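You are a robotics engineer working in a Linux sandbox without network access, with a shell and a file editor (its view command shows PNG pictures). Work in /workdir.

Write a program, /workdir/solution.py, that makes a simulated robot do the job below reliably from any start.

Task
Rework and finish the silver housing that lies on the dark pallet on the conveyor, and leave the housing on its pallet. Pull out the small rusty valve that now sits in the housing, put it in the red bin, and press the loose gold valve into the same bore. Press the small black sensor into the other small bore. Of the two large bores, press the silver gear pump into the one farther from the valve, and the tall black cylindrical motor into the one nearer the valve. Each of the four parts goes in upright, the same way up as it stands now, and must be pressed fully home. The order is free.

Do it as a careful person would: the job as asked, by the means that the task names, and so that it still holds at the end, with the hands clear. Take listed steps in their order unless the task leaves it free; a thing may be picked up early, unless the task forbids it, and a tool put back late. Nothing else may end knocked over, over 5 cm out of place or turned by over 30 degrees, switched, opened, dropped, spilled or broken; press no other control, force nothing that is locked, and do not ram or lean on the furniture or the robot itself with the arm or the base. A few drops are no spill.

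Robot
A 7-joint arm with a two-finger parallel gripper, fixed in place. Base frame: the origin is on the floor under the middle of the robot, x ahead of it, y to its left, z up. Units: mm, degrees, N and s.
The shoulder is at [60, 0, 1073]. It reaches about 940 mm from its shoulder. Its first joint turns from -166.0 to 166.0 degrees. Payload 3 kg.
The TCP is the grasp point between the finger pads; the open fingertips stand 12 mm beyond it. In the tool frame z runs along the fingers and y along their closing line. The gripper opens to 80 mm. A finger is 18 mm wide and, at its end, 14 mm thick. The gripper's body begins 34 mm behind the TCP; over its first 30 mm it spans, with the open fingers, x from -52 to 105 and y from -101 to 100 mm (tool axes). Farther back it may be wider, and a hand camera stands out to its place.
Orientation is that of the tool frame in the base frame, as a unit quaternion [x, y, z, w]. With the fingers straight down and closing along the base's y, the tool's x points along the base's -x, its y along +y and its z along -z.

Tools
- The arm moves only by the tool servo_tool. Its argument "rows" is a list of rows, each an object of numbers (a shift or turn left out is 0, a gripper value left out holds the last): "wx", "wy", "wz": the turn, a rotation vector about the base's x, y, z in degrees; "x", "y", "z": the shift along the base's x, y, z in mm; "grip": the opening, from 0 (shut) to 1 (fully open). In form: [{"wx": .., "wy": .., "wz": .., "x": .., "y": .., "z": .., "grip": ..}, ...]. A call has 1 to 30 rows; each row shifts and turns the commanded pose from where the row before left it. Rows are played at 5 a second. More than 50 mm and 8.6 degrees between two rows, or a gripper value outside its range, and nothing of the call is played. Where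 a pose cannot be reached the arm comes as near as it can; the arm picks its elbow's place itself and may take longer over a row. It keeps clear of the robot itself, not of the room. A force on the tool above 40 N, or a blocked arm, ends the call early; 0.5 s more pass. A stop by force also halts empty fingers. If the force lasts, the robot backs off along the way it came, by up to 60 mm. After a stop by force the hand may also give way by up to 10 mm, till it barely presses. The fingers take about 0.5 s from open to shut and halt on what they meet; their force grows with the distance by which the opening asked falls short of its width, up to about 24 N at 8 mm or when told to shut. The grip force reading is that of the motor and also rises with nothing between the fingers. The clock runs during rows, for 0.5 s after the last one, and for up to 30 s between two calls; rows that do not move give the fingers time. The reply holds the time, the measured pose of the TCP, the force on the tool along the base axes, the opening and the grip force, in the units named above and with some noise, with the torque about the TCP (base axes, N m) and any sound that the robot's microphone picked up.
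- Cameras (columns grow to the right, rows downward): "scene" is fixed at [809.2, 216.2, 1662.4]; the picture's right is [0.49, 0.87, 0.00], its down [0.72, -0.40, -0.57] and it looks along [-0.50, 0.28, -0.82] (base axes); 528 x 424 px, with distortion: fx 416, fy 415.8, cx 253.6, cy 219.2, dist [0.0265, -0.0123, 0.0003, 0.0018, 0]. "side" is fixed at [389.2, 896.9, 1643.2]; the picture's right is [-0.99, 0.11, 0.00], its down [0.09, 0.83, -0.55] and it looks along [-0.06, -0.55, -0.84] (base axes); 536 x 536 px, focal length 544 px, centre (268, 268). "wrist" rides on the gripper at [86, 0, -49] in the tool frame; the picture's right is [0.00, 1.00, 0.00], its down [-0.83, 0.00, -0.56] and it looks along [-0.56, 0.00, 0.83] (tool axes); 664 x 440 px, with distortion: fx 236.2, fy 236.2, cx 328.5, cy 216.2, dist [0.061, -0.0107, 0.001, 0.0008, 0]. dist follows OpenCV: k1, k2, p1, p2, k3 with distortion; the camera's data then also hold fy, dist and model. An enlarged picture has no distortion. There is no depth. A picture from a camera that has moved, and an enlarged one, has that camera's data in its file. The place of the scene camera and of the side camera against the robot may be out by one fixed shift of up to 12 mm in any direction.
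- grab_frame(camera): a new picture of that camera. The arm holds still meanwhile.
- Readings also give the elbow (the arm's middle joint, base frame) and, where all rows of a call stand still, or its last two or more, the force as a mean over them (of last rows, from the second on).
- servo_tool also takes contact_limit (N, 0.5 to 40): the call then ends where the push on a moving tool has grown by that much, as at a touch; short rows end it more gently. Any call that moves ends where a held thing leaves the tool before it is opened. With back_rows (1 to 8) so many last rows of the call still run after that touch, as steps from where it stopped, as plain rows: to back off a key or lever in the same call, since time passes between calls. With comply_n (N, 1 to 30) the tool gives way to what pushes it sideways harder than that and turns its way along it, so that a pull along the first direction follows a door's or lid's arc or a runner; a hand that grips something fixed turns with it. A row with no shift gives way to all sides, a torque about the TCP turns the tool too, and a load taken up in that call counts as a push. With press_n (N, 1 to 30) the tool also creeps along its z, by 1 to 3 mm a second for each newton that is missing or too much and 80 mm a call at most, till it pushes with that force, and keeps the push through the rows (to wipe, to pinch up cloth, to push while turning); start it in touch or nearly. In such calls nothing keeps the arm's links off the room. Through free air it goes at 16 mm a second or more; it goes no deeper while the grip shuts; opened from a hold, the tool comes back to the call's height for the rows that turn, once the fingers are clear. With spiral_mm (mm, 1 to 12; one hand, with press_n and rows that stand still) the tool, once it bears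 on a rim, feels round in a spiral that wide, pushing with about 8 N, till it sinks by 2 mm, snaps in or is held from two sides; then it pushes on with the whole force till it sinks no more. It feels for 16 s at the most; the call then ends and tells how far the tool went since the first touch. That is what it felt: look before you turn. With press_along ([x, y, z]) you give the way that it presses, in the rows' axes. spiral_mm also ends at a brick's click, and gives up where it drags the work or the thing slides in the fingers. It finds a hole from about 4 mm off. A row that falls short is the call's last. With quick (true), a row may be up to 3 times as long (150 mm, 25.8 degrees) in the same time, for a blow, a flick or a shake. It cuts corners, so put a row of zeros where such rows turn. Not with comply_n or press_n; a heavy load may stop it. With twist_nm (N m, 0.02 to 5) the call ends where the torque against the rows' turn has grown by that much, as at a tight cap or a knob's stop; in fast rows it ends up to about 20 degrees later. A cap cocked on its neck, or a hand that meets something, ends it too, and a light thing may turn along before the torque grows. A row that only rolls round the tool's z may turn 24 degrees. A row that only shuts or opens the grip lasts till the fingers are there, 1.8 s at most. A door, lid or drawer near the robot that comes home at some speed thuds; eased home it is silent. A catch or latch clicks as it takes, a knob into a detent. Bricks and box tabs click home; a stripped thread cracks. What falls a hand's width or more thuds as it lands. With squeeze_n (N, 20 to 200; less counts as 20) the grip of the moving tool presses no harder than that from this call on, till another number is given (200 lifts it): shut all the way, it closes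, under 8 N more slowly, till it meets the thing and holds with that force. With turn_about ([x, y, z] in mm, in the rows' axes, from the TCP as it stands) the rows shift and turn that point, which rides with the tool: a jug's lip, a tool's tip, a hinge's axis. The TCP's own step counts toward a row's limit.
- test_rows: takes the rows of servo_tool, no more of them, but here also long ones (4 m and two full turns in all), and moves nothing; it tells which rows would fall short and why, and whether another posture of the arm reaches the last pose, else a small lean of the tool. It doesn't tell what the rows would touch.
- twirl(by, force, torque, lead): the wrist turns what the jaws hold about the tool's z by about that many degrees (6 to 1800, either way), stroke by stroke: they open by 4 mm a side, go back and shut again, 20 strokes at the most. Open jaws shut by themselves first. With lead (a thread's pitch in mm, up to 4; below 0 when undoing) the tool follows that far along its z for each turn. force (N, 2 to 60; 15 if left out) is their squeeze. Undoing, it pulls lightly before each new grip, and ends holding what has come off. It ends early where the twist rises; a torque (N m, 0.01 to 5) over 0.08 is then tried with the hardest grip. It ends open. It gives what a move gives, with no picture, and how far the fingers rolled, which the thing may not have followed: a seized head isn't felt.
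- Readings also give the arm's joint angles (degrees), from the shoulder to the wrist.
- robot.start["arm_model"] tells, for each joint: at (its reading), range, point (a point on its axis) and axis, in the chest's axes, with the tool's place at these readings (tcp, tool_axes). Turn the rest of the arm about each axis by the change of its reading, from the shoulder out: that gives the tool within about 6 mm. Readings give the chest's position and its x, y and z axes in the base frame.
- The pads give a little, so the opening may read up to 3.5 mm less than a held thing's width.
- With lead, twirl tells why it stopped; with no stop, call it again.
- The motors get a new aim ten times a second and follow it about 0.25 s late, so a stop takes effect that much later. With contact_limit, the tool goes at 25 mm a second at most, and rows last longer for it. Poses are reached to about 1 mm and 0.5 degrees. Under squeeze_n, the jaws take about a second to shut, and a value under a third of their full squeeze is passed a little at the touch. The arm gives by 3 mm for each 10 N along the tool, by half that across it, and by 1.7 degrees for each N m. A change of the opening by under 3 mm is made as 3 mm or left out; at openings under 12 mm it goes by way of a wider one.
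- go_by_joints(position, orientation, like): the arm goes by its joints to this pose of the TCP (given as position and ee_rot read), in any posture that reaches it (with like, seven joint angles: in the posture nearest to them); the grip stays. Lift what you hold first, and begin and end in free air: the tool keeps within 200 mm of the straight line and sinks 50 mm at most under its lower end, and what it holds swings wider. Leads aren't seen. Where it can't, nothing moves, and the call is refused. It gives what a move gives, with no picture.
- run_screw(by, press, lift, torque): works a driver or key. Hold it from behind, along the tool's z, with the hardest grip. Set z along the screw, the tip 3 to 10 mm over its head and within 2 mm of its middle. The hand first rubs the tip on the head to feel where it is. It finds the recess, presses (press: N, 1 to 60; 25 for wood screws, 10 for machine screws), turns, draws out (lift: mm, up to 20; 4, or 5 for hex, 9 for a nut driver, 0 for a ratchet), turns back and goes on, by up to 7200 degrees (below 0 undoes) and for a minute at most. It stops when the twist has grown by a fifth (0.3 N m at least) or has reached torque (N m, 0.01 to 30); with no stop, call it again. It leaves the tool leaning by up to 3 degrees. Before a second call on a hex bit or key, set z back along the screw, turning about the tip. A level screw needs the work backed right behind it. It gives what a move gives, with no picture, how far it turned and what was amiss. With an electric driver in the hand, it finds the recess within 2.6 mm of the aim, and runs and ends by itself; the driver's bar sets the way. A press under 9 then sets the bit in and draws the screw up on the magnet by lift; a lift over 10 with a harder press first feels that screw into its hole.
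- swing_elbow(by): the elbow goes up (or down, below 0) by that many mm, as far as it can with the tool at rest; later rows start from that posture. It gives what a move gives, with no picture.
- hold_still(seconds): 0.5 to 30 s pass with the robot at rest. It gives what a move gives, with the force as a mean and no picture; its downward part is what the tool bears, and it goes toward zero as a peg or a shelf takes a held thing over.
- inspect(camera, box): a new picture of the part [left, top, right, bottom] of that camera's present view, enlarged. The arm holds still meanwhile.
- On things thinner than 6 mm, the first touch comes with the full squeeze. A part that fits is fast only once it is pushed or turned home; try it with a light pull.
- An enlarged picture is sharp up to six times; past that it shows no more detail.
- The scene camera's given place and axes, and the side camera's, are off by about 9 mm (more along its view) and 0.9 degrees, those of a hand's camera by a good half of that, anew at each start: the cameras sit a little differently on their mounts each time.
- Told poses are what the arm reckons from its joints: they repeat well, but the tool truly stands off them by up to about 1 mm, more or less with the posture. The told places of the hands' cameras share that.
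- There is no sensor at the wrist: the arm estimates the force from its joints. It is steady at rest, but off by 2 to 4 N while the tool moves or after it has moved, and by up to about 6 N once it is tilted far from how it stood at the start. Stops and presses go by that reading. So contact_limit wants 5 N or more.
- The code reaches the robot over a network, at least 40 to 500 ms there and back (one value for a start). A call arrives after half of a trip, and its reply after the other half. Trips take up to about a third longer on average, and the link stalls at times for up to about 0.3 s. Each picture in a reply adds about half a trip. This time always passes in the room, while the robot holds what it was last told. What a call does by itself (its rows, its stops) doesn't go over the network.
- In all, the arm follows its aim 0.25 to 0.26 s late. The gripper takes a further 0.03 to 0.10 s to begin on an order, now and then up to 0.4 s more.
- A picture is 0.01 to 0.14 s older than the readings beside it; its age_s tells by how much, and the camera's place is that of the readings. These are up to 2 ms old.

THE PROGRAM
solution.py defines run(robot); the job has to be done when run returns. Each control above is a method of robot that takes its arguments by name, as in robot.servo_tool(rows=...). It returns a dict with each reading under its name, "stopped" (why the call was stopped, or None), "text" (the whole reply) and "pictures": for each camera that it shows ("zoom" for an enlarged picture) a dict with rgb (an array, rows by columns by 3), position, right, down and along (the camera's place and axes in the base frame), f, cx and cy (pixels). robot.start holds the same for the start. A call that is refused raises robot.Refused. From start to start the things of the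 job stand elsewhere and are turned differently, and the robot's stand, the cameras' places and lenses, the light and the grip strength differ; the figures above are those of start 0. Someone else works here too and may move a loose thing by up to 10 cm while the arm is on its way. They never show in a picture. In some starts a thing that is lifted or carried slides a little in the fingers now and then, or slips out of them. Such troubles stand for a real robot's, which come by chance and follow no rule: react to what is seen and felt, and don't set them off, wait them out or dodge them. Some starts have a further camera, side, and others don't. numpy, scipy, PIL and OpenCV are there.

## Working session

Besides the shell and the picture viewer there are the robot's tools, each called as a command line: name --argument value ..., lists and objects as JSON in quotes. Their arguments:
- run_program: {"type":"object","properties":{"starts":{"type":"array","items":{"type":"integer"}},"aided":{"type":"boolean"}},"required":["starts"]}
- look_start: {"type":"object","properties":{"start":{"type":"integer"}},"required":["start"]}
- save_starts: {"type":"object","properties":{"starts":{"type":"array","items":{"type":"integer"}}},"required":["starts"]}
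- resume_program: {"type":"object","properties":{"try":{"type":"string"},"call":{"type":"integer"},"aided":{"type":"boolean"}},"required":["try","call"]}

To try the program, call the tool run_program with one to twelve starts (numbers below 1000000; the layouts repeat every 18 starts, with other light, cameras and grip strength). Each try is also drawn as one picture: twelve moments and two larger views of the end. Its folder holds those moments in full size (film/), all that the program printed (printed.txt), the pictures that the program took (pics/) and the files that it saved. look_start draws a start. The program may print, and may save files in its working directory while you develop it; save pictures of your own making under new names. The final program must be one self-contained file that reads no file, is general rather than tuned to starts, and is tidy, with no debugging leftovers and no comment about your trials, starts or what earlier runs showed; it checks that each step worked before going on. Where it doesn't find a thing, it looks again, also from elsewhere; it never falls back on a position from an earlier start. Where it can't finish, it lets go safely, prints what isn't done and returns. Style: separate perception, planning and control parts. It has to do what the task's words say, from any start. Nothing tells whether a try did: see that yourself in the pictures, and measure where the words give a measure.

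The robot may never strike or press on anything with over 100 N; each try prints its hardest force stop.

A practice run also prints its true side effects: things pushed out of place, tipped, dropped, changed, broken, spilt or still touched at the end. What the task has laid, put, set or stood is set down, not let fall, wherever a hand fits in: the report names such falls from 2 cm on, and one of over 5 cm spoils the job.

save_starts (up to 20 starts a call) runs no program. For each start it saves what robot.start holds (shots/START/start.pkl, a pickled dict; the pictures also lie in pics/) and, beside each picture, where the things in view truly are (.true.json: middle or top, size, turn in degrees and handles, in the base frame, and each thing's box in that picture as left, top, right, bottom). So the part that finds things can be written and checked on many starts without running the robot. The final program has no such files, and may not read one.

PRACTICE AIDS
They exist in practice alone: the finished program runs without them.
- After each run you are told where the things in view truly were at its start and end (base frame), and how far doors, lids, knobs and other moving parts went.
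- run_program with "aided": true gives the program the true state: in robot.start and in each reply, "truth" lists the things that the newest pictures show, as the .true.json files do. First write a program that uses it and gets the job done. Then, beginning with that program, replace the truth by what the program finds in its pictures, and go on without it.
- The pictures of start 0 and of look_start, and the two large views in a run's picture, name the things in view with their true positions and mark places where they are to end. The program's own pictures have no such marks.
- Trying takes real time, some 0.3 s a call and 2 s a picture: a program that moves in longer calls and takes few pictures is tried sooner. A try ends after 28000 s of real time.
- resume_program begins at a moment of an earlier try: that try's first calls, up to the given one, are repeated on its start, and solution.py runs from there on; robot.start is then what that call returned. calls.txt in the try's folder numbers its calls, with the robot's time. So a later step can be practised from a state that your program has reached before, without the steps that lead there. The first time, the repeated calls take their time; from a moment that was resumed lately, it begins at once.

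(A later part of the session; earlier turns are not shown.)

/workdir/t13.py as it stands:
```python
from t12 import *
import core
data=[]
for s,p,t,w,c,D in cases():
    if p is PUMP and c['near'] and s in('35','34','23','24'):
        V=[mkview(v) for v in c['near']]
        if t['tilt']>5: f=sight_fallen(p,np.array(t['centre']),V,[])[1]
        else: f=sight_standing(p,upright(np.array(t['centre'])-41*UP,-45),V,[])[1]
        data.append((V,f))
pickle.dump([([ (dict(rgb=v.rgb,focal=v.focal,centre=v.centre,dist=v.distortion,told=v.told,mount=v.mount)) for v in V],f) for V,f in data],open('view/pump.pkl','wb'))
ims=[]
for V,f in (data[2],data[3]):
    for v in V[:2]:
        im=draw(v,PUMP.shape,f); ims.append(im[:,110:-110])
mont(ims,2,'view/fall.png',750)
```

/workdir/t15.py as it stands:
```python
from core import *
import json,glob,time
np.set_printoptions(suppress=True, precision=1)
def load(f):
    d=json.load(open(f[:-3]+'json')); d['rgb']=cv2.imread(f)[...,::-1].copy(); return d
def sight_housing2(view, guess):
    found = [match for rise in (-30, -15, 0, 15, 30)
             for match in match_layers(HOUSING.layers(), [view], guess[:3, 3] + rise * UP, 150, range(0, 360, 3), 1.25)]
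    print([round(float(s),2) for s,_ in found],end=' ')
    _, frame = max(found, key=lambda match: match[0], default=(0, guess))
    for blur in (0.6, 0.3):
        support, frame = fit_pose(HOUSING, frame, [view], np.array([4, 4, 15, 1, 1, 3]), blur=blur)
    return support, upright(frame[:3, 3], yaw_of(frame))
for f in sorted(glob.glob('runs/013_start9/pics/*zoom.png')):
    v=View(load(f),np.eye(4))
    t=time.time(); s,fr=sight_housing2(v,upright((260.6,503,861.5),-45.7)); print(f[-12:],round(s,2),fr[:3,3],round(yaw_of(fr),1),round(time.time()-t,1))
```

```bash
cd /workdir && cat src/c_plan.py
```

```text
# ======================================================================================
# Planning: from poses to grasps, routes and the order of work
# ======================================================================================

SHOULDER_AHEAD = 60.0
SHOULDER_HEIGHT = 1073.0
WRIST_BEHIND = 207.0       # the wrist's bend lies this far behind the TCP ...
WRIST_ASIDE = 88.0         # ... and this far off the tool's axis
WRIST_REACH = 708.0
TWIST_RANGE = (75.0, 375.0)        # of the tool's azimuth, from the bearing of the arm
ROOMY = 8.0                # a clearance that leaves nothing to wish for
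TIGHT = 2.5                # the least clearance that is accepted
TRAVEL_CLEARANCE = 20.0
TILTS = (0, -10, 10, -20, 20, -30, 30, -40, 40)
SPINS = range(0, 360, 15)


def tool_pose(position, azimuth, tilt=0.0, roll=0.0):
    """The tool pointing down with its x along `azimuth`; `tilt` swings it towards its x."""
    result = pose(position)
    turn = Rotation.from_euler("ZXY", (azimuth, roll, -tilt), degrees=True)
    result[:3, :3] = turn.as_matrix() * (1, -1, -1)
    return result


def arm_bearing(position):
    return bearing(position - (SHOULDER_AHEAD, 0, 0))


def tool_state(tool):
    """Position, azimuth, tilt and roll. The azimuth's cut lies where the wrist cannot turn."""
    azimuth, roll, tilt = Rotation.from_matrix(tool[:3, :3] * (1, -1, -1)).as_euler("ZXY", True)
    return np.r_[tool[:3, 3], wrap(azimuth, arm_bearing(tool[:3, 3]) + 45), -tilt, roll]


def blend(start, end, step, turn_step, eased=False):
    """Poses that lead from one to the other by steps of at most that size."""
    first, last = tool_state(start), tool_state(end)
    steps = max(gap(start, end) / step, np.abs(last - first)[3:].sum() / turn_step, 1)
    count = int(np.ceil(steps * (np.pi / 2 if eased and steps > 1 else 1)))
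    shares = np.arange(1, count + 1) / count
    shares = (1 - np.cos(np.pi * shares)) / 2 if eased else shares
    return [tool_pose(state[:3], *state[3:]) for state in first + np.outer(shares, last - first)]


def in_reach(tool):
    axis = tool[:3, 2]
    wrist = tool[:3, 3] - WRIST_BEHIND * axis - (SHOULDER_AHEAD, 0, SHOULDER_HEIGHT)
    along = wrist @ axis
    stretch = np.hypot(along, np.linalg.norm(wrist - along * axis) - WRIST_ASIDE)
    twist = wrap(bearing(tool[:3, 1]) + 90 - arm_bearing(tool[:3, 3]), 45)
    return stretch < WRIST_REACH and TWIST_RANGE[0] < twist < TWIST_RANGE[1]


def tip_depth(tool):
    """How far the fingertips reach below the TCP."""
    return FINGERTIP * -tool[2, 2] + FINGER_HALF_WIDTH * abs(tool[2, 0])


@lru_cache(None)
def hand_points(opening):
    """Points all over the hand, and how many of the first of them are the fingers'."""
    finger_points = surface_points(fingers(opening), 4)
    points = [finger_points, surface_points(HAND_BODY, 7), surface_points(WRIST, 15)]
    return np.vstack(points), len(finger_points)


class Obstacles:
    """Measures from points to a set of columns."""

    def __init__(self, columns):
        rows = [(*column.frame[:2, 3], *column.frame[:2, 0], *column.half, column.rounding,
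                 column.top, column.bottom) for column in columns]
        self.table = np.array(rows, np.float32).T[..., None]

    def offsets(self, points):
        """For each column and point: how far it lies beside, and above or below, the column."""
        x, y, cos, sin, half_x, half_y, rounding, top, bottom = self.table
        points = points.astype(np.float32)
        east, north = points[:, 0] - x, points[:, 1] - y
        along = np.abs(cos * east + sin * north) - half_x
        across = np.abs(cos * north - sin * east) - half_y
        return (self._distance(along, across) - rounding,
                np.maximum(points[:, 2] - top, bottom - points[:, 2]))

    @staticmethod
    def _distance(first, second):
        outside = np.sqrt(np.maximum(first, 0) ** 2 + np.maximum(second, 0) ** 2)
        return outside + np.minimum(np.maximum(first, second), 0)

    def distances(self, points):
        return self._distance(*self.offsets(points)).min(0)

    def lift(self, points, clearance):
        """How far the points have to rise to pass with this clearance."""
        aside, above = self.offsets(points)
        return float(np.where(aside < clearance, clearance - above, 0).max(initial=0))


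class Stances:
    """Rates poses of the open hand about a part: the lower the cost, the better."""

    def __init__(self, world, part, opening):
        self.obstacles = Obstacles(world.obstacles(but=part) + world.machinery())
        self.part, self.conveyor = part, world.conveyor
        self.points, self.finger_count = hand_points(opening)
        self._costs = {}

    def cost(self, tool, frame):
        key = (np.round(tool[:3] * (100, 100, 100, 2)) + 0).tobytes()
        if key not in self._costs:
            self._costs[key] = self._rate(tool, frame)
        return self._costs[key]

    def _rate(self, tool, frame):
        carry_height = self.conveyor[2, 3] + RIM_HEIGHT + 30 + tool[2, 3] - frame[2, 3]
        if not (in_reach(tool) and in_reach(at_height(tool, carry_height))):
            return np.inf
        points = carry(tool, self.points)
        tips = points[:self.finger_count, 2]
        tips[:] = np.maximum(tips, tips.min() + ROOMY)      # they are meant to end near the ground
        clearance = min(self.obstacles.distances(points).min(), ROOMY)
        if self.part is not None:
            own = Obstacles([footprint(self.part, frame)])
            clearance = min(clearance, own.distances(points[self.finger_count:]).min() + 3)
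        if clearance < TIGHT:
            return np.inf
        camera_aside = abs(wrap(bearing(tool[:3, 1]) + 180 - yaw_of(self.conveyor)))
        return ROOMY - clearance + 0.003 * camera_aside


@dataclass(frozen=True)
class Grasp:
    tool: np.ndarray
    held: np.ndarray       # the part's pose in the tool's frame
    width: float
    opening: float
    cost: float = 0.0


@dataclass(frozen=True)
class Move:
    grasp: Grasp
    target: np.ndarray     # the part's pose at the end
    cost: float

    @property
    def release(self):
        return self.target @ inverse(self.grasp.held)


def grasps(part, frame):
    """Ways to take a standing part by its head."""
    opening = min(round(2 * part.radius + 12), FULL_OPENING)
    for closing, tilt, (rank, tips) in itertools.product(part.closings, TILTS,
                                                         enumerate(part.tip_heights)):
        tool = tool_pose(frame[:3, 3], yaw_of(frame) + closing + 90, tilt)
        tool = shifted(tool, UP * (tips + tip_depth(tool)))
        yield Grasp(tool, inverse(tool) @ frame, part.width, opening, 0.06 * abs(tilt) + rank)


def spun(frame, position):
    """The pose moved to this place and turned about the vertical in steps."""
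    turned = shifted(frame, -frame[:3, 3])
    return [upright(position, spin) @ turned for spin in SPINS]


def seat_targets(world, part, frame):
    position = world.seat(world.bores[part])[:3, 3]
    return [(target, 0.0) for target in spun(upright(position, yaw_of(frame)), position)]


def bin_targets(world, part, frame):
    """Poses on the bin's floor, and a little over it in case the hand cannot get down."""
    corners = carry(frame, part.shape.corners) - frame[:3, 3]
    middle = np.linalg.norm(corners.mean(0)[:2])
    spots = block((-45, -25, 0, 25) if middle < 10 else (-25, 0, 25), (-12, 0, 12), (0, 6, 14, 28))
    return [(shifted(target, -(target @ inverse(frame))[:3, :3] @ corners.mean(0) * (1, 1, 0)),
             0.7 * spot[2] + 0.01 * np.linalg.norm(spot[:2]))
            for spot in spots
            for target in spun(frame, carry(world.bin, spot + UP * (BIN_FLOOR - corners[:, 2].min())))]


def pallet_targets(world, part, frame):
    """Free spots on the pallet for a standing part."""
    spots = carry(world.conveyor, block(range(-100, 101, 20), (-100, 100), (0,)))
    room = Obstacles(world.obstacles(but=part)[1:]).offsets(spots)
    room = np.where(room[1] < -1, room[0], np.inf).min(0) - part.radius
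    return [(target, 0.002 * np.linalg.norm(spot - frame[:3, 3]))
            for spot in spots[room > 1] for target in spun(upright(spot, yaw_of(frame)), spot)]


def job_targets(world, part, frame):
    return (bin_targets if part is OLD_VALVE else seat_targets)(world, part, frame)


def moves(world, part, options, targets, in_hand=False):
    """The ways to bring a part to one of the targets by one of the grasps, cheapest first."""
    stances = lru_cache(None)(lambda opening: Stances(world, part, opening))
    frames, penalties = map(np.array, zip(*targets)) if targets else (np.zeros((0, 4, 4)), 0)
    queue = []
    for number, grasp in enumerate(options):
        source = grasp.tool @ grasp.held
        pick = 0 if in_hand else stances(grasp.opening).cost(grasp.tool, source)
        if pick < np.inf:
            cosines = ((frames[:, :3, :3] * source[:3, :3]).sum((1, 2)) - 1) / 2
            least = grasp.cost + pick + penalties + 0.5 * np.arccos(cosines.clip(-1, 1))
            queue += [(cost, False, number, index, grasp) for index, cost in enumerate(least)]
    heapq.heapify(queue)
    while queue:
        cost, rated, number, index, grasp = heapq.heappop(queue)
        move = Move(grasp, frames[index], cost)
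        if rated:
            yield move
        elif (place := stances(grasp.opening).cost(move.release, move.target)) < np.inf:
            twist = abs(tool_state(move.release)[3] - tool_state(grasp.tool)[3])
            heapq.heappush(queue, (cost + place + 0.003 * twist, True, number, index, grasp))


def job_moves(world, part):
    frame = world.parts[part]
    return moves(world, part, grasps(part, frame), job_targets(world, part, frame))


def next_part(world, waiting):
    """The part to begin with so that the hand has room for all of them."""
    @lru_cache(None)
    def cost(part, before):
        parts = {other: world.seat(world.bores[other]) if other in before else frame
                 for other, frame in world.parts.items()
                 if not (other is OLD_VALVE and other in before)}
        move = next(job_moves(replace(world, parts=parts), part), None)
        return 100 if move is None else move.cost

    best_total, best = np.inf, waiting[0]
    for order in itertools.permutations(waiting):
        if OLD_VALVE in order and VALVE in order[:order.index(OLD_VALVE)]:
            continue
        total = 0
        for position, part in enumerate(order):
            total += max(cost(part, frozenset(order[:position])) - 4, 0)
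            if total > best_total - 1:
                break
        else:
            best_total, best = total, order[0]
    return best


def travel_obstacles(world, load):
    """An empty hand keeps above whatever may stand on the pallet; a load passes what is known."""
    if load is not None:
        return Obstacles(world.obstacles())
    tallest = SEAT_HEIGHT + MOTOR.height
    return Obstacles(world.obstacles() + [slab(world.conveyor, (-150, 150), (-150, 150), tallest)])


def route(world, start, goal, load=None):
    """Waypoints up from the start and across to a pose over the goal.

    `load` gives the points of a held part in the tool's frame.
    """
    points = hand_points(FULL_OPENING)[0][::3]
    points = points if load is None else np.vstack([points, load])
    below, machinery = travel_obstacles(world, load), Obstacles(world.machinery())
    line = world.conveyor
    first, last = tool_state(start), tool_state(goal)
    detour = carry(line, (carry(inverse(line), first[:3])[0], -70, first[2] - line[2, 3]))
    halfway = carry(line, (carry(inverse(line), last[:3])[0], -40, last[2] - line[2, 3]))
    options = []
    for vias in ([], [tool_pose(halfway, (first[3] + last[3]) / 2)], [tool_pose(detour, first[3])]):
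        legs = [start, *vias, goal]
        path = [start] + [tool for one, other in zip(legs, legs[1:])
                          for tool in blend(one, other, 20, 12)]
        height = max([tool[2, 3] + lift for tool in path
                      if (lift := below.lift(carry(tool, points), TRAVEL_CLEARANCE)) > 0], default=0)
        path, legs = ([at_height(tool, max(tool[2, 3], height)) for tool in poses]
                      for poses in (path, legs))
        intrusion = sum(max(0, -machinery.distances(carry(tool, points)).min()) for tool in path)
        if intrusion == 0:
            return legs
        options.append((intrusion, legs))
    return min(options, key=lambda option: option[0])[1]


def viewing_pose(world, target, side, distance, slant, tilt=0.0):
    """The hand camera at this distance from the target, `side` degrees round from the robot's side.

    Gives None where the hand cannot go.
    """
    azimuth = yaw_of(world.conveyor) - 90 + side
    eye = carry(upright(target, azimuth) @ pose(turn=(0, slant, 0)), distance * UP)
    tool = tool_pose(eye, azimuth, tilt) @ pose(-HAND_CAMERA)
    points = hand_points(FULL_OPENING)[0]
    lift = travel_obstacles(world, None).lift(carry(tool, points), TRAVEL_CLEARANCE)
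    tool = shifted(tool, lift * UP)
    free = Obstacles(world.machinery()).distances(carry(tool, points)).min() > TIGHT
    return tool if free and in_reach(tool) else None


def viewing_poses(world, target, sides, distance, slant):
    """A pose for each side from which the target can be looked at."""
    poses = []
    for side in sides:
        choices = (viewing_pose(world, target, side, distance, slant, tilt) for tilt in (0, -20, 15))
        poses += itertools.islice((tool for tool in choices if tool is not None), 1)
    return poses


def calibration_poses(world):
    """Views of the housing that differ in twist, tilt and distance."""
    middle = carry(world.housing, RIM_HEIGHT * UP)
    poses = [viewing_pose(world, middle, *view) for view in (
        (0, 280, 22, 0), (0, 240, 45, -25), (0, 220, 10, 15), (-60, 220, 25, 0), (45, 240, 40, -15),
        (90, 210, 25, 0), (150, 210, 20, 0))]
    return [tool for tool in poses if tool is not None]


def lookouts(tool):
    """Poses near the start, drawn in towards the robot, that change what all cameras see."""
    state = tool_state(tool)
    for swing in (0, -30, 30):
        frame = upright((SHOULDER_AHEAD, 0, 0), arm_bearing(state[:3]) + swing)
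        yield tool_pose(carry(frame, (370, 0, state[2])), yaw_of(frame) + 180, -15)


def pressing_pose(world, part, point, like):
    """The pose in which the shut fingertips touch this point from above, turned nearly as `like`."""
    stances, azimuth = Stances(world, part, 0), tool_state(like)[3]
    frame = shifted(upright(point), -(part.height if part else 0) * UP)
    options = []
    for spin, tilt in itertools.product(SPINS, TILTS):
        tool = tool_pose(point, azimuth + spin, tilt)
        tool = tool @ pose((FINGER_HALF_WIDTH * np.sign(tilt), 0, -FINGERTIP))
        options.append((0.1 * abs(tilt) + 0.01 * abs(wrap(spin)), tool))
    best_cost, best = np.inf, None
    for cost, tool in sorted(options, key=lambda option: option[0]):
        if cost < best_cost and (cost := cost + stances.cost(tool, frame)) < best_cost:
            best_cost, best = cost, tool
    return best
```

```bash
cd /workdir && cat src/d_control.py src/e_job.py
```

```text
# ======================================================================================
# Control: the arm, the gripper and the cameras
# ======================================================================================

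MOST_ROWS = 30
TOUCH = 8.0
PRESS = 28.0


def rows_along(poses):
    names = ("x", "y", "z", "wx", "wy", "wz")
    return [dict(zip(names, map(float, (*(end - start)[:3, 3], *turn_between(start, end)))))
            for start, end in zip(poses, poses[1:])]


class Arm:
    """Moves the tool. Each move starts from the measured pose, so that errors do not add up."""

    def __init__(self, robot):
        self.robot, self.reading = robot, robot.start

    @property
    def pose(self):
        result = pose(self.reading["position"])
        result[:3, :3] = Rotation.from_quat(self.reading["ee_rot"]).as_matrix()
        return result

    @property
    def opening(self):
        return self.reading["width"]

    def _play(self, rows, **options):
        """Plays the rows and tells why they were stopped, if they were."""
        for first in range(0, len(rows), MOST_ROWS):
            self.reading = self.robot.servo_tool(rows=rows[first:first + MOST_ROWS], **options)
            if self.reading["stopped"]:
                break
        return self.reading["stopped"]

    def can_follow(self, waypoints):
        poses = [self.pose]
        for waypoint in waypoints:
            poses += blend(poses[-1], waypoint, 400, 60)
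        return "fall short" not in self.robot.test_rows(rows=rows_along(poses)[:MOST_ROWS])["text"]

    def move(self, goal, step=35.0, tolerance=3.0):
        """Goes through free air until the goal is reached within the tolerance."""
        for _ in range(4):
            turn = np.linalg.norm(turn_between(self.pose, goal))
            if gap(self.pose, goal) < tolerance and turn < 0.6 * tolerance:
                return
            poses = [self.pose, *blend(self.pose, goal, step, 7.5, eased=True)]
            if stop := self._play(rows_along(poses)):
                raise Setback(f"a move was stopped: {stop}")
        if gap(self.pose, goal) > 6:
            raise Setback("the arm does not reach where it has to go")

    def feel(self, goal, force=TOUCH, step=2.0):
        """Goes slowly towards the goal. Tells whether it met that much resistance on the way."""
        poses = [self.pose, *blend(self.pose, goal, step, 2)]
        stop = self._play(rows_along(poses), contact_limit=force)
        if stop and "left the tool" in stop:
            raise Setback("the part left the fingers")
        return bool(stop)

    def grip(self, opening):
        self._play([{"grip": opening / FULL_OPENING}])


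@lru_cache(None)
def hand_shape(opening):
    return Shape(*fingers(opening + 1), HAND_BODY[0], spacing=100)


class Cameras:
    """Takes pictures and knows where they were taken from."""

    def __init__(self, robot, arm):
        self.robot, self.arm = robot, arm
        self.first = robot.start["pictures"]
        self.on_tool = inverse(arm.pose) @ camera_pose(self.first["wrist"])
        self.mount = np.eye(4)

    def lens(self, name="wrist", tool=None):
        """The camera's geometry, with the tool where it is or at this pose."""
        tool = self.arm.pose if tool is None else tool
        blockers = [(hand_shape(round(self.arm.opening)), tool)]
        if name == "wrist":
            return Lens(self.first[name], tool @ self.on_tool, self.mount, blockers)
        return Lens(self.first[name], camera_pose(self.first[name]), np.eye(4), blockers)

    def wide(self, name="wrist"):
        lens = self.lens(name)
        return View(self.robot.grab_frame(camera=name)["pictures"][name], lens.mount, lens.blockers)

    def close_up(self, points, margin, name="wrist"):
        """An enlarged picture of these points with so many mm around them."""
        lens = self.lens(name)
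        pixels = lens.project(points)
        low, high = pixels.min(0), pixels.max(0)
        border = margin * lens.scale(points.mean(0))
        size = np.clip(high - low + 2 * border, lens.size / 6, lens.size)
        corner = np.clip((low + high - size) / 2, 0, lens.size - size)
        reply = self.robot.inspect(camera=name, box=[int(side) for side in (*corner, *corner + size)])
        return View(reply["pictures"]["zoom"], lens.mount, lens.blockers)


# ======================================================================================
# The job
# ======================================================================================

HOME_TOLERANCE = 1.5
TRIES = 5                  # setbacks after which a part is given up
# Where the foot is tried, from the bore's middle, when it catches on the rim.
PECKS = np.vstack([NO_SHIFT, ring(1.8, 0, 6)[[0, 3, 1, 4, 2, 5]], ring(3.5, 0, 8)])


class Job:
    """What looking and working share: the robot, the world and the part in the hand."""

    def __init__(self, robot):
        self.arm = Arm(robot)
        self.cameras = Cameras(robot, self.arm)
        self.world = None
        self.part = self.grasp = None

    def travel(self, goal):
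        """Goes up and across to a pose over the goal."""
        load = None if self.part is None else carry(self.grasp.held, self.part.shape.corners)
        for waypoint in route(self.world, self.arm.pose, goal, load):
            self.arm.move(waypoint, 35 if load is None else 22)


class Scout:
    """Moves the hand camera about to keep the world up to date."""

    def __init__(self, job):
        self.job, self.arm, self.cameras = job, job.arm, job.cameras
        self.sightings = []

    @property
    def world(self):
        return self.job.world

    def spot_housing(self):
        """A rough pose of the housing from any camera. Moves the arm while none shows it."""
        for lookout in (self.arm.pose, *lookouts(self.arm.pose)):
            self.arm.move(lookout)
            views = {name: self.cameras.wide(name) for name in self.cameras.first}
            for height in USUAL_HEIGHTS:
                guesses = [(score, name, guess) for name, view in views.items()
                           for score, guess in spot_housing(view, height)]
                for _, name, guess in sorted(guesses, key=lambda entry: -entry[0])[:3]:
                    view = self.cameras.close_up(carry(guess, HOUSING.corners), 40, name)
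                    support, frame = sight_housing(view, guess)
                    if support > SURE:
                        return frame
        raise Setback("the housing is not in sight")

    def find_housing(self):
        """Locates the housing and, by looking at it from several sides, the hand camera."""
        rough = self.spot_housing()
        self.job.world = self.world or World(rough)
        self.world.housing, self.sightings = rough, []
        visited = 0
        while visited < len(poses := calibration_poses(self.world)):
            self.job.travel(poses[visited])
            visited += 1
            corners = carry(self.world.housing, HOUSING.rim_corners)
            view = self.cameras.close_up(corners, 25 if self.sightings else 70)
            support, frame = sight_housing(view, self.world.housing)
            if support > SURE:
                self.world.housing = self.world.housing if self.sightings else frame
                self.sightings.append((view, view.project(carry(frame, HOUSING.rim_corners))))
        self.calibrate(height_doubt=30)

    def calibrate(self, height_doubt):
        if len(self.sightings) >= 3:
            support, housing, mount = calibrate(self.sightings, self.world.housing,
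                                                self.cameras.mount, height_doubt)
            if support > SURE:
                self.world.housing, self.cameras.mount = housing, mount
                return
        self.sightings = []
        raise Setback("the views of the housing do not agree")

    def check_housing(self, others=()):
        """Follows a small shift of the housing. Tells whether it is still seen there."""
        view = self.cameras.close_up(carry(self.world.housing, HOUSING.rim_corners), 12)
        support, frame = fit_pose(HOUSING, self.world.housing, [view], STANDING,
                                  [*self.world.blockers(but=HOUSING), *others], blur=0.3)
        if support > SURE:
            self.world.housing = frame
        return support > SURE

    def viewpoints(self, part, frame):
        """Poses from which the part would show well: the present one if it will do, then others."""
        def share(tool):
            return self.cameras.lens(tool=tool).share_in_view(part.shape, frame, others)

        others = self.world.blockers(but=part)
        unhidden = 0.55 if frame[2, 3] > self.world.housing[2, 3] + 10 else 0.8
        if share(self.arm.pose) > unhidden:
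            yield self.arm.pose
        head = carry(frame, (0, 0, part.height))
        poses = viewing_poses(self.world, head, (0, 45, -45, 90, -90, 135), 170, 25)
        yield from sorted(poses, key=lambda tool: -round(share(tool), 1))

    def sight(self, part, guess):
        """Takes a close look for the part about the guess, from where the hand is."""
        view = self.cameras.close_up(carry(guess, part.shape.corners), 8)
        return sight_standing(part, guess, [view], self.world.blockers(but=part))

    def examine(self, part, guess, looks):
        """Notes the part's pose if it is seen about the guess, and tells whether it was."""
        for tool in itertools.islice(self.viewpoints(part, guess), looks):
            if gap(tool, self.arm.pose) > 1:
                self.job.travel(tool)
            support, frame = self.sight(part, guess)
            if support > SURE:
                self.world.parts[part] = frame
                return True
        return False

    def overviews(self, sides):
        middle = carry(self.world.conveyor, 40 * UP)
        return viewing_poses(self.world, middle, sides, 290, 20)

    def take_stock(self):
        """Checks that everything is where it was, and searches for what is not."""
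        if self.sightings:
            self.job.travel(self.overviews((0, 45, 90))[0])
        if not (self.sightings and self.check_housing()):
            self.find_housing()
        for part, frame in list(self.world.parts.items()):
            if not (part is OLD_VALVE and part in self.world.done or self.examine(part, frame, 2)):
                del self.world.parts[part]
                self.world.done.discard(part)
        for sides in ((0, 90), (-60, 45, 150)):
            if lost := [part for part in ALL_PARTS if part not in self.world.parts]:
                self.search_pallet(lost, sides)

    def search_pallet(self, lost, sides):
        views = []
        for tool in self.overviews(sides):
            self.job.travel(tool)
            views.append(self.cameras.wide())
        for part in lost:
            for guess in self.guesses(part, views):
                if self.examine(part, guess, 2):
                    break

    def guesses(self, part, views):
        world = self.world
        if part is OLD_VALVE and not world.bores:
            for bore in SMALL_BORES:
                world.assign_bores(bore)
                yield world.seat(bore)
            world.bores = {}
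            return
        taken = Obstacles([footprint(other, frame) for other, frame in world.parts.items()]
                          + [slab(world.housing, (-90, 90), (-60, 60), 1)])
        pallet = Obstacles(world.supports()[:1])

        def allowed(points):
            return (pallet.offsets(points)[0][0] < 0) & (taken.offsets(points)[0].min(0) > 5)

        for _, guess in spot_standing(part, views, world.housing[:3, 3], allowed):
            yield guess
        if part in world.bores:
            yield world.seat(world.bores[part])

    def check_bin(self, guess, others=()):
        view = self.cameras.close_up(carry(guess, BIN.corners), 20)
        support, frame = sight_bin(guess, view, others)
        if support > SURE:
            self.world.bin = frame
        return support > SURE

    def bin_guesses(self):
        """Where to look for the bin: where it was, where a fixed camera sees red, along the line."""
        line = shifted(self.world.conveyor, -TRAY_DEPTH * UP)
        if self.world.bin is not None:
            yield self.world.bin[:3, 3]
        for name in self.cameras.first:
            for guess in spot_bin(self.cameras.wide(name), line[2, 3]):
                along, across, _ = carry(inverse(line), guess[:3, 3])
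                if abs(across) < 120:
                    yield carry(line, (along, 0, 0))
        yield from carry(line, block((300, 500, -300, -500), (0,), (0,)))

    def find_bin(self):
        for place in self.bin_guesses():
            for tool in viewing_poses(self.world, place, (0, -45, 45), 270, 15)[:2]:
                self.job.travel(tool)
                if any(map(self.check_bin, spot_bin(self.cameras.wide(), place[2]))):
                    return
        raise Setback("the red bin is not in sight")


class Fitter:
    """Handles the parts."""

    def __init__(self, job, scout):
        self.job, self.scout, self.arm = job, scout, job.arm

    @property
    def world(self):
        return self.job.world

    def touch(self, part, point, force, depth):
        """Pushes shut fingertips down on this point. Gives the height at which they were stopped."""
        tool = pressing_pose(self.world, part, point, self.arm.pose)
        if tool is None:
            raise Setback("the fingertips have no room to press")
        self.job.travel(tool)
        self.arm.grip(0)
        self.arm.move(shifted(tool, 12 * UP), 20, tolerance=0.8)
        self.arm.feel(shifted(tool, -depth * UP), force, 1.5)
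        height = self.arm.pose[2, 3] - tip_depth(self.arm.pose)
        self.arm.move(shifted(tool, 20 * UP), 15, tolerance=5)
        self.arm.grip(FULL_OPENING)
        return height

    def feel_height(self):
        """Settles the housing's height, which pictures tell least well, by touching an empty rim."""
        bore = self.world.bores[SENSOR]
        rim = carry(self.world.seat(bore), STEM_LENGTH * UP)
        rise = self.touch(None, rim, TOUCH, 10) - rim[2]
        if abs(rise) < 6:
            self.world.housing = shifted(self.world.housing, rise * UP)
            self.world.parts = {part: shifted(frame, rise * UP)
                                for part, frame in self.world.parts.items()}
            self.scout.calibrate(height_doubt=0.01)

    def choose(self, options, in_hand=False):
        """The first of the moves that the arm itself finds within its reach."""
        for move in itertools.islice(options, 40):
            grasp = move.grasp
            approach = [] if in_hand else [*route(self.world, self.arm.pose, grasp.tool), grasp.tool]
            carried = [shifted(grasp.tool, 60 * UP), shifted(move.release, 60 * UP), move.release]
            if self.arm.can_follow(approach + carried[in_hand:]):
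                return move
        raise Setback("no grasp has room and is within reach")

    def aim(self, part, grasp):
        """The grasp, corrected by a look from where the hand is."""
        planned = grasp.tool @ grasp.held
        support, frame = self.scout.sight(part, planned)
        if support < SURE or gap(frame, planned) > 3:
            raise Setback(f"the {part.name} is no longer where it was")
        return replace(grasp, tool=shifted(grasp.tool, frame[:3, 3] - planned[:3, 3]))

    def pick(self, part, grasp):
        self.job.travel(grasp.tool)
        grasp = self.aim(part, grasp)
        top = footprint(part, self.world.parts[part]).top
        self.arm.move(at_height(grasp.tool, top + 12 + tip_depth(grasp.tool)), 25, tolerance=1)
        grasp = self.aim(part, grasp)
        self.arm.grip(grasp.opening)
        if self.arm.feel(grasp.tool, step=4):
            raise Setback(f"the hand met something on its way down to the {part.name}")
        self.arm.move(grasp.tool, 4, tolerance=0.6)
        del self.world.parts[part]
        self.arm.grip(0)
        self.job.part = part
        self.job.grasp = replace(grasp, held=inverse(self.arm.pose) @ grasp.tool @ grasp.held)
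        self.arm.move(shifted(grasp.tool, (STEM_LENGTH + 7) * UP), 8)
        self.check_hold()

    def check_hold(self):
        """Makes sure that the part is in the fingers and measures how it sits there."""
        part, grasp, tool = self.job.part, self.job.grasp, self.arm.pose
        if abs(self.arm.opening - grasp.width) > 7:
            raise Setback(f"the {part.name} is not in the fingers")
        corners = carry(tool @ grasp.held, part.shape.corners)
        view = self.job.cameras.close_up(np.vstack([corners, corners - 15 * UP]), 3)
        support, held = sight_held(part, tool, grasp.held, view, self.world.blockers())
        self.job.grasp = replace(grasp, tool=tool, held=held if support > SURE else grasp.held)

    def holding_at(self, frame):
        """The tool's pose that puts the held part at this pose."""
        return frame @ inverse(self.job.grasp.held)

    def let_go(self):
        part, grasp = self.job.part, self.job.grasp
        self.world.parts[part] = self.arm.pose @ grasp.held
        self.job.part = None
        self.arm.grip(grasp.opening)
        top = footprint(part, self.world.parts[part]).top
        self.arm.move(at_height(self.arm.pose, top + 12 + tip_depth(self.arm.pose)), 10, tolerance=5)
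        self.arm.grip(FULL_OPENING)

    def set_down(self, target):
        """Lowers the held part until it is borne, and lets go."""
        self.job.travel(self.holding_at(target))
        self.check_hold()
        self.arm.move(self.holding_at(shifted(target, 25 * UP)), 15, tolerance=1)
        self.arm.feel(self.holding_at(shifted(target, -4 * UP)), step=2.5)
        self.let_go()

    def insert(self, target):
        """Finds the bore with the held part's foot and pushes the part in."""
        part = self.job.part
        self.job.travel(self.holding_at(shifted(target, STEM_LENGTH * UP)))
        self.check_hold()
        self.arm.move(self.holding_at(shifted(target, (STEM_LENGTH + 15) * UP)), 15, tolerance=1)
        self.check_hold()
        self.scout.check_housing([(part.shape, self.arm.pose @ self.job.grasp.held)])
        target = shifted(target, self.world.seat(self.world.bores[part])[:3, 3] - target[:3, 3])
        for peck in PECKS:
            seat = shifted(target, peck)
            self.arm.move(self.holding_at(shifted(seat, (STEM_LENGTH + 4) * UP)), 4, tolerance=0.5)
            self.arm.feel(self.holding_at(shifted(seat, -6 * UP)))
            self.check_hold()
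            if (self.arm.pose @ self.job.grasp.held)[2, 3] < seat[2, 3] + STEM_LENGTH - 8:
                self.let_go()
                self.world.parts[part] = target
                return
        raise Setback(f"the {part.name} does not enter its bore")

    def press_home(self, part):
        top = carry(self.world.parts[part], part.height * UP)
        home = self.world.seat(self.world.bores[part])[2, 3] + part.height
        height = self.touch(part, top, PRESS, top[2] - home + 28)
        if not -4 < height - home < HOME_TOLERANCE:
            raise Setback(f"the {part.name} is not home")
        self.world.parts[part] = at_height(self.world.parts[part], home - part.height)

    def fit(self, part):
        if not self.world.in_bore(part):
            move = self.choose(job_moves(self.world, part))
            self.pick(part, move.grasp)
            self.insert(move.target)
        self.press_home(part)

    def discard(self, part):
        move = self.choose(job_moves(self.world, part))
        self.pick(part, move.grasp)
        self.job.travel(self.holding_at(move.target))
        expected = self.world.bin
        if not self.scout.check_bin(expected, [(part.shape, self.arm.pose @ self.job.grasp.held)]):
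            self.scout.find_bin()
        self.check_hold()
        self.set_down(self.replan(bin_targets))
        if not self.scout.examine(part, self.world.parts.pop(part), 2):
            raise Setback(f"the {part.name} is not seen in the bin")

    def replan(self, targets):
        """A target for the part as it is held now."""
        part, grasp = self.job.part, replace(self.job.grasp, tool=self.arm.pose)
        options = moves(self.world, part, [grasp], targets(self.world, part, grasp.tool @ grasp.held),
                        in_hand=True)
        return self.choose(options, in_hand=True).target

    def recover(self):
        """Empties the hand safely and draws it up."""
        if self.job.part is not None and self.arm.opening > 5:
            self.arm.move(shifted(self.arm.pose, 30 * UP), 10, tolerance=10)
            self.set_down(self.replan(pallet_targets))
        self.job.part = None
        self.job.travel(self.arm.pose)
        self.arm.grip(FULL_OPENING)


def waiting_parts(world, setbacks):
    """The parts that can be worked on now, in the order preferred."""
    parts = [part for part in (OLD_VALVE, *NEW_PARTS) if part in world.parts and world.bores
             and part not in world.done and setbacks[part] < TRIES]
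    if world.in_bore(OLD_VALVE) and OLD_VALVE not in parts:
        return [part for part in parts if part is not VALVE]
    return parts


def run(robot):
    job = Job(robot)
    scout = Scout(job)
    fitter = Fitter(job, scout)
    setbacks, height_felt, part = Counter(), False, None
    while setbacks[None] < TRIES:
        try:
            part = None
            fitter.recover() if job.world else None
            scout.take_stock()
            waiting = waiting_parts(job.world, setbacks)
            if not waiting:
                break
            if not height_felt:
                height_felt = True
                fitter.feel_height()
            if OLD_VALVE in waiting:
                scout.find_bin()
            part = next_part(job.world, waiting)
            (fitter.discard if part is OLD_VALVE else fitter.fit)(part)
            job.world.done.add(part)
        except (Setback, robot.Refused) as setback:
            print(f"Setback: {setback}")
            setbacks[part] += 1
    undone = [part.name for part in ALL_PARTS if not job.world or part not in job.world.done]
    print("Not done: " + ", ".join(undone) if undone else "The housing is finished.")
```

```bash
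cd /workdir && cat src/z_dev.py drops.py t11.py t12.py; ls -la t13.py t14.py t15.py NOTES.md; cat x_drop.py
```

```text
# ---------------- dev tail ----------------
import time as _t, pickle as _pk, builtins as _b, traceback as _tb
_run = run
_LOG = None; _JOB = [None]; _REC = []; _TRUTH = {}
def _log(*a):
    j = _JOB[0]
    _b.print('%6.1f' % (j.arm.reading['time_s'] if j else 0), *a, file=_LOG, flush=True)
def _loc(f):
    w = _JOB[0].world
    if w is None: return np.round(f[:3, 3], 1)
    g = inverse(w.conveyor) @ f
    return '(%.1f %.1f %.1f|y%.0f l%.1f)' % (*g[:3, 3], yaw_of(g), lean_of(g))
def _tl(f):
    s = tool_state(f); w = _JOB[0].world
    return '[%.1f %.1f %.1f az%.1f t%.1f r%.1f]' % (*(carry(inverse(w.conveyor), s[:3]) if w else s[:3]), *s[3:])
_NAMES = {'rusty valve': 'rusty valve with a torn seal', 'gold valve': 'non-return valve', 'sensor': 'clutch sensor', 'gear pump': 'gear pump', 'motor': 'pump motor'}
def _err(part, f):
    t = _TRUTH.get(_NAMES[part.name])
    if not t: return ''
    return 'err %s tilt %s' % (np.round(carry(f, UP * part.height / 2) - t['centre'], 1), t['tilt'])
def _draw(tag, view, shape, f, others=()):
    im = (255 * (view.rgb / 255) ** .7).astype(np.uint8)
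    for q in view.outline(shape, f, others)[1]: cv2.circle(im, tuple(np.round(q * 16).astype(int).tolist()), 14, (255, 0, 255), -1, cv2.LINE_AA, 4)
    cv2.putText(im, tag, (4, 22), 0, .7, (0, 255, 0), 2)
    _draw.n += 1; cv2.imwrite('ov_%03d.jpg' % _draw.n, im[..., ::-1], [1, 80]); return '#%d' % _draw.n
_draw.n = 0
def _pic(v): return dict(rgb=v.rgb, size=v.size, focal=v.focal, centre=v.centre, dist=v.distortion, told=v.told, mount=v.mount)
def _wrap(owner, name, after=None, before=None):
    f = owner[name] if isinstance(owner, dict) else getattr(owner, name)
    def g(*a, **k):
        if before: before(*a, **k)
        t = _t.process_time(); r = f(*a, **k)
        if after: after(r, _t.process_time() - t, *a, **k)
        return r
    if isinstance(owner, dict): owner[name] = g
    else: setattr(owner, name, g)
def _install(G):
    _wrap(Job, '__init__', lambda r, t, s, *a: _JOB.__setitem__(0, s))
    _wrap(G, 'sight_housing', lambda r, t, v, g: _log('sight_housing %.2f' % r[0], np.round(r[1][:3, 3], 1), round(yaw_of(r[1]), 1), 'cpu%.1f' % t))
    _wrap(G, 'calibrate', lambda r, t, *a: _log('calibrate %.2f' % r[0], np.round(r[1][:3, 3], 1), round(yaw_of(r[1]), 2), np.round(r[2][:3, 3], 1), np.round(turn_between(np.eye(4), r[2]), 2)))
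    for n in ('sight_standing', 'sight_lying'):
        if n in G: _wrap(G, n, lambda r, t, p, g, V, o, n=n: _log(' ', n, p.name, '%.2f' % r[0], _loc(r[1]), 'moved %.1f' % gap(g, r[1]), _err(p, r[1]), _draw('%s %.2f' % (p.name, r[0]), V[-1], p.shape, r[1], o), 'cpu%.1f' % t))
    def held(r, t, p, tool, h, v, o):
        d = (tool @ r[1])[:3, 3] - (tool @ h)[:3, 3]
        _log('  held', p.name, '%.2f' % r[0], _loc(tool @ r[1]), 'foot change', np.round(d, 1), _err(p, tool @ r[1]), _draw('held %.2f' % r[0], v, p.shape, tool @ r[1], o), 'cpu%.1f' % t)
        if RECORD: _REC.append(dict(kind='held', part=p.name, tool=tool, held=h, view=_pic(v), opening=_JOB[0].arm.opening, truth=dict(_TRUTH), housing=_JOB[0].world.housing))
    _wrap(G, 'sight_held', held)
    _wrap(G, 'sight_bin', lambda r, t, g, v, o=(): _log('  bin %.2f' % r[0], _loc(r[1]), _draw('bin %.2f' % r[0], v, BIN, r[1], o)))
    _wrap(G, 'next_part', lambda r, t, *a: _log('NEXT', r.name, 'cpu%.1f' % t))
    _wrap(Scout, 'check_housing', lambda r, t, s, *a: _log('  housing', r, np.round(s.world.housing[:3, 3], 2), round(yaw_of(s.world.housing), 2)))
    _wrap(Fitter, 'choose', lambda r, t, *a, **k: _log('move cost %.1f' % r.cost, _tl(r.grasp.tool), _tl(r.release), 'cpu%.1f' % t))
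    _wrap(Fitter, 'touch', lambda r, t, s, p, pt, *a: _log('touch', p and p.name, 'rise %.1f' % (r - pt[2])))
    _wrap(Arm, 'feel', lambda r, t, s, g, *a, **k: _log('  feel', r, _tl(s.pose), 'goal', _tl(g), s.reading['wrist_force'], s.opening))
    _wrap(Arm, 'grip', lambda r, t, s, o: _log('  grip', o, s.opening, _tl(s.pose)) if o == 0 else None)
    _wrap(Arm, 'can_follow', lambda r, t, *a: None if r else _log('  cannot follow'))
    _wrap(Arm, '_play', lambda r, t, s, *a, **k: _log('  !!', _tl(s.pose), [l for l in s.reading['text'].split('\n') if 'reach' in l or 'heard' in l or 'stopped' in l]) if (r and 'contact_limit' not in k) or 'heard' in s.reading['text'] or 'out of reach' in s.reading['text'] else None)
class _Spy:
    def __init__(s, r): s._r = r; s.start = r.start; s.Refused = r.Refused
    def __getattr__(s, n):
        f = getattr(s._r, n)
        def g(**k):
            r = f(**k)
            if r.get('pictures'): _TRUTH.update({x['name']: x for x in r.get('truth') or []})
            return r
        return g
RECORD = True
def print(*a):
    _b.print(*a); _log('PRINT', *a)
def run(robot):
    global _LOG
    _LOG = open('log.txt', 'w'); np.set_printoptions(suppress=True)
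    if not hasattr(_install, 'done'): _install(globals()); _install.done = 1
    try: _run(_Spy(robot))
    except Exception: _log(_tb.format_exc()); raise
    finally:
        if _REC: _pk.dump(_REC, open('rec.pkl', 'wb'))
import pickle, glob, numpy as np
from core import *
from t10 import mkview, draw, PARTS
NAMES={'rusty valve': 'rusty valve with a torn seal', 'gold valve': 'non-return valve', 'sensor': 'clutch sensor', 'gear pump': 'gear pump', 'motor': 'pump motor'}
def cases(pattern='runs/012_*'):
    for f in sorted(glob.glob(pattern+'/drops.pkl')):
        D=pickle.load(open(f,'rb'))
        for c in D['cases']:
            t=c['truth'].get(NAMES[c['part']])
            if not t: continue
            w=World(D['housing'],{PARTS[n]:fr for n,fr in c['known'].items()},D['bin']); w.assign_bores(SMALL_BORES[0])
            yield f.split('/')[1][9:],PARTS[c['part']],t,w,c,D
from drops import *
import time, sys
np.set_printoptions(suppress=True, precision=0)
def novelty(before, after, size):
    near = np.ones((3, 3))
    now = after.smooth - np.median(after.smooth - before.smooth, axis=(0, 1))
    excess = np.maximum(now - cv2.dilate(before.smooth, near), cv2.erode(before.smooth, near) - now)
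    return cv2.GaussianBlur((excess.max(2) > TH).astype(np.float32), (0, 0), size)
TH=0.1
def spot_changes(part, pairs, points):
    votes = []
    for before, after in pairs:
        pixels = after.project(points)
        column, row = np.clip(pixels.round(), 0, after.size - 1).astype(int).T
        votes.append(novelty(before, after, part.height/5)[row, column] * after.shows(pixels))
    votes=np.sort(votes, axis=0)
    scores = np.sqrt(votes[-1]*votes[-2])+ (votes[:-2].sum(0))/2
    while scores.max() > 0.1:
        best = scores.argmax()
        yield scores[best], points[best]
        scores[np.linalg.norm(points - points[best], axis=1) < part.height/2+15] = 0
def resting_points(w, part):
    line=w.conveyor
    pts=carry(line, block(range(-450, 600, 4), range(-170, 280, 4), (0,)))
    aside,above=Obstacles(w.supports()[:5]+[slab(line,LINE,(135,400),-17)]).offsets(pts)
    ground=pts[:,2]-np.where(aside<=0,above,100).min(0)
    pts[:,2]=ground
    return np.vstack([pts+UP*h for h in np.arange(part.radius-4, part.height/2+50,4)])
def fresh(D,c):
    k=[i for i,x in enumerate(D['cases']) if x is c][0]
    return D['cases'][k-1]['views'] if k else D['refs']
if __name__=='__main__':
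  for s,p,t,w,c,D in cases():
    if t['tilt']<5 and p is not OLD_VALVE: continue
    pairs=[(mkview(a),mkview(b)) for a,b in zip(fresh(D,c),c['views'])]
    pts=resting_points(w,p); line=f"{s} {p.name:12s} {t['tilt']:3d}"
    for sub in ((0,1,2,3),(0,1,3),(1,2,3)):
        out=list(itertools.islice(spot_changes(p,[pairs[i] for i in sub if i<len(pairs)],pts),6))
        d=[np.linalg.norm(q-t['centre']) for _,q in out]
        k=int(np.argmin(d)) if d else -1
        line+=f" | n{len(out)} r{k} {(out[k][1]-t['centre']) if d else ''}"
    print(line)
from drops import *
from mont import mont
import time, sys
np.set_printoptions(suppress=True, precision=1)
def middle(part, frame): return carry(frame, part.height/2*UP)
def about(part, frame, step):
    centre = middle(part, frame)
    return shifted(nudge(step) @ shifted(frame, -centre), centre)
def fit_part(part, guess, views, spread, others, blur):
    frame, _ = fit_edges(part.shape, views, lambda step: (about(part, guess, step), None), spread, others, np.array([7,5,3,2])*blur)
    return edge_support(part.shape, frame, views, others, blur)[0], frame
def attitudes(part):
    for lean in range(0, 181, 15):
        for heading in np.linspace(0, 360, int(23*np.sin(np.radians(lean)))+1, endpoint=False):
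            for roll in range(0, part.period, 30):
                yield upright((0,0,0), heading) @ pose(turn=(0, lean, 0)) @ upright(-part.height/2*UP, roll)
class Matcher:
    def __init__(self, view, centre, cell, shifts):
        self.view, self.shrink = view, 1/(cell*view.scale(centre))
        small = cv2.resize(view.tones, None, fx=self.shrink, fy=self.shrink, interpolation=cv2.INTER_AREA)
        self.size = np.array(small.shape[:2])+24
        self.spectrum = fft2(edge_directions(small, BL), self.size)
        moved = (view.project(centre+shifts)-view.project(centre))*self.shrink
        self.cells = tuple((moved.round().astype(int)[:, ::-1] % self.size).T)
    def scores(self, shape, frame):
        _, pixels, normals = self.view.outline(shape, frame)
        kernel = np.zeros(self.size, np.complex64)
        np.add.at(kernel, tuple((pixels*self.shrink).astype(int)[:, ::-1].T), (normals[:,0]+1j*normals[:,1])**2)
        return ifft2(self.spectrum*fft2(kernel).conj()).real[self.cells]/max(len(pixels),60)
BL=0.8
TUMBLED=np.array([4,4,4,10,10,10])
def sight_fallen(part, centre, views, others):
    cell = part.height/32
    axis = np.arange(-20-part.height/6, 20+part.height/6, cell)
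    shifts = block(axis, axis, axis[np.abs(axis)<22])
    ms=[Matcher(v, centre, cell, shifts) for v in views]
    found=[]
    for att in attitudes(part):
        frame=shifted(att, centre)
        s=sum(m.scores(part.shape, frame) for m in ms)/len(ms)
        found.append((s.max(), shifted(frame, shifts[s.argmax()])))
    fits=[(s,f,i) for i,(s,f) in enumerate(sorted(found,key=lambda f:-f[0]))]
    for kept,blur in ((60,cell/2),(15,cell/4),(5,0.2)):
        fits=sorted(((*fit_part(part,f,views,TUMBLED,others,blur),i) for _,f,i in fits[:kept]),key=lambda f:-f[0])
    return fits[0][0],fits[0][1],fits[1][0],fits[0][2]
if __name__=='__main__':
  rng=np.random.default_rng(0); ims=[]; nv=int(sys.argv[1]); BL=float(sys.argv[2])
  for s,p,t,w,c,D in cases():
    if (t['tilt']<5 and p is not OLD_VALVE) or not c['near']: continue
    V=[mkview(v) for v in c['near']][:nv]; t0=time.time(); o=w.blockers(but=p)
    sup,f,s0,k=sight_fallen(p,np.array(t['centre'])+rng.uniform(-8,8,3),V,o)
    print(s,p.name,len(V),'tilt',t['tilt'],'%.0f'%lean_of(f),'sup %.2f coarse %.2f k%d'%(sup,s0,k),middle(p,f)-t['centre'],'%.0fs'%(time.time()-t0),flush=True)
    ims+=[draw(v,p.shape,f,f'{s} {p.name} {sup:.2f}',o) for v in V] if np.linalg.norm(middle(p,f)-t['centre'])>3 or sup<.48 else []
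  mont(ims,4,'view/fall.png',400)
-rw-r--r-- 1 agent agent  956 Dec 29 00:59 NOTES.md
-rw-r--r-- 1 agent agent  668 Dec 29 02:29 t13.py
-rw-r--r-- 1 agent agent 1345 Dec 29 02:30 t14.py
-rw-r--r-- 1 agent agent  958 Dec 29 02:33 t15.py


def _run(robot):
    job = Job(robot); scout = Scout(job); fitter = Fitter(job, scout); arm = job.arm
    rng = np.random.default_rng(int(abs(robot.start['joints'][0] * 1000)) if 'joints' in robot.start else int(robot.start['pictures']['scene']['rgb'].sum()))
    for _ in range(3):
        try: scout.take_stock(); break
        except Setback: pass
    fitter.feel_height(); scout.find_bin(); w = job.world
    def poses():
        out = []
        for x, side, dist, slant in ((0, 0, 330, 30), (0, 90, 320, 25), (0, -60, 320, 25), (260, 0, 330, 30), (-260, 0, 330, 30)):
            out += viewing_poses(w, carry(w.conveyor, (x, 0, 0)), [side], dist, slant)
        return out
    P = poses()
    def survey():
        out = []
        for tool in P:
            job.travel(tool); arm.move(tool, tolerance=0.5); out.append(_pic(job.cameras.wide()))
        return out
    data = dict(housing=w.housing, bin=w.bin, refs=survey(), first={p.name: f for p, f in w.parts.items()}, cases=[])
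    order = [VALVE, SENSOR, PUMP, MOTOR]; rng.shuffle(order)
    for part in [OLD_VALVE] + order:
        try:
            move = fitter.choose(job_moves(w, part)); fitter.pick(part, move.grasp)
            legs = route(w, arm.pose, move.release, carry(job.grasp.held, part.shape.corners))
            arm.move(legs[0], 22)
            rows = rows_along([arm.pose, *blend(arm.pose, legs[-1], 22, 7.5, eased=True)])[:30]
            k = int(rng.integers(0, len(rows))); rows[k]['grip'] = min(1, (part.width + 8) / 80)
            arm._play(rows[:k + 3])
        except Setback as e: _log('setback', e)
        job.part = None; w.parts.pop(part, None)
        job.travel(arm.pose); arm.grip(80); _TRUTH.clear()
        views = survey(); job.cameras.wide('scene')
        t = _TRUTH.get(_NAMES[part.name]); near = []
        if t:
            c = np.array(t['centre'], float)
            _b.print(part.name, np.round(carry(inverse(w.conveyor), c)), t['tilt'])
            if c[2] > 700:
                for tool in viewing_poses(w, c, (0, 70, -60), 190, 25):
                    job.travel(tool); near.append(_pic(job.cameras.close_up(c[None], part.height / 2 + 20)))
        else: _b.print(part.name, 'gone')
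        data['cases'].append(dict(part=part.name, truth=dict(_TRUTH), views=views, near=near, known={p.name: f for p, f in w.parts.items()}))
    _REC.clear(); _pk.dump(data, open('drops.pkl', 'wb'))
```

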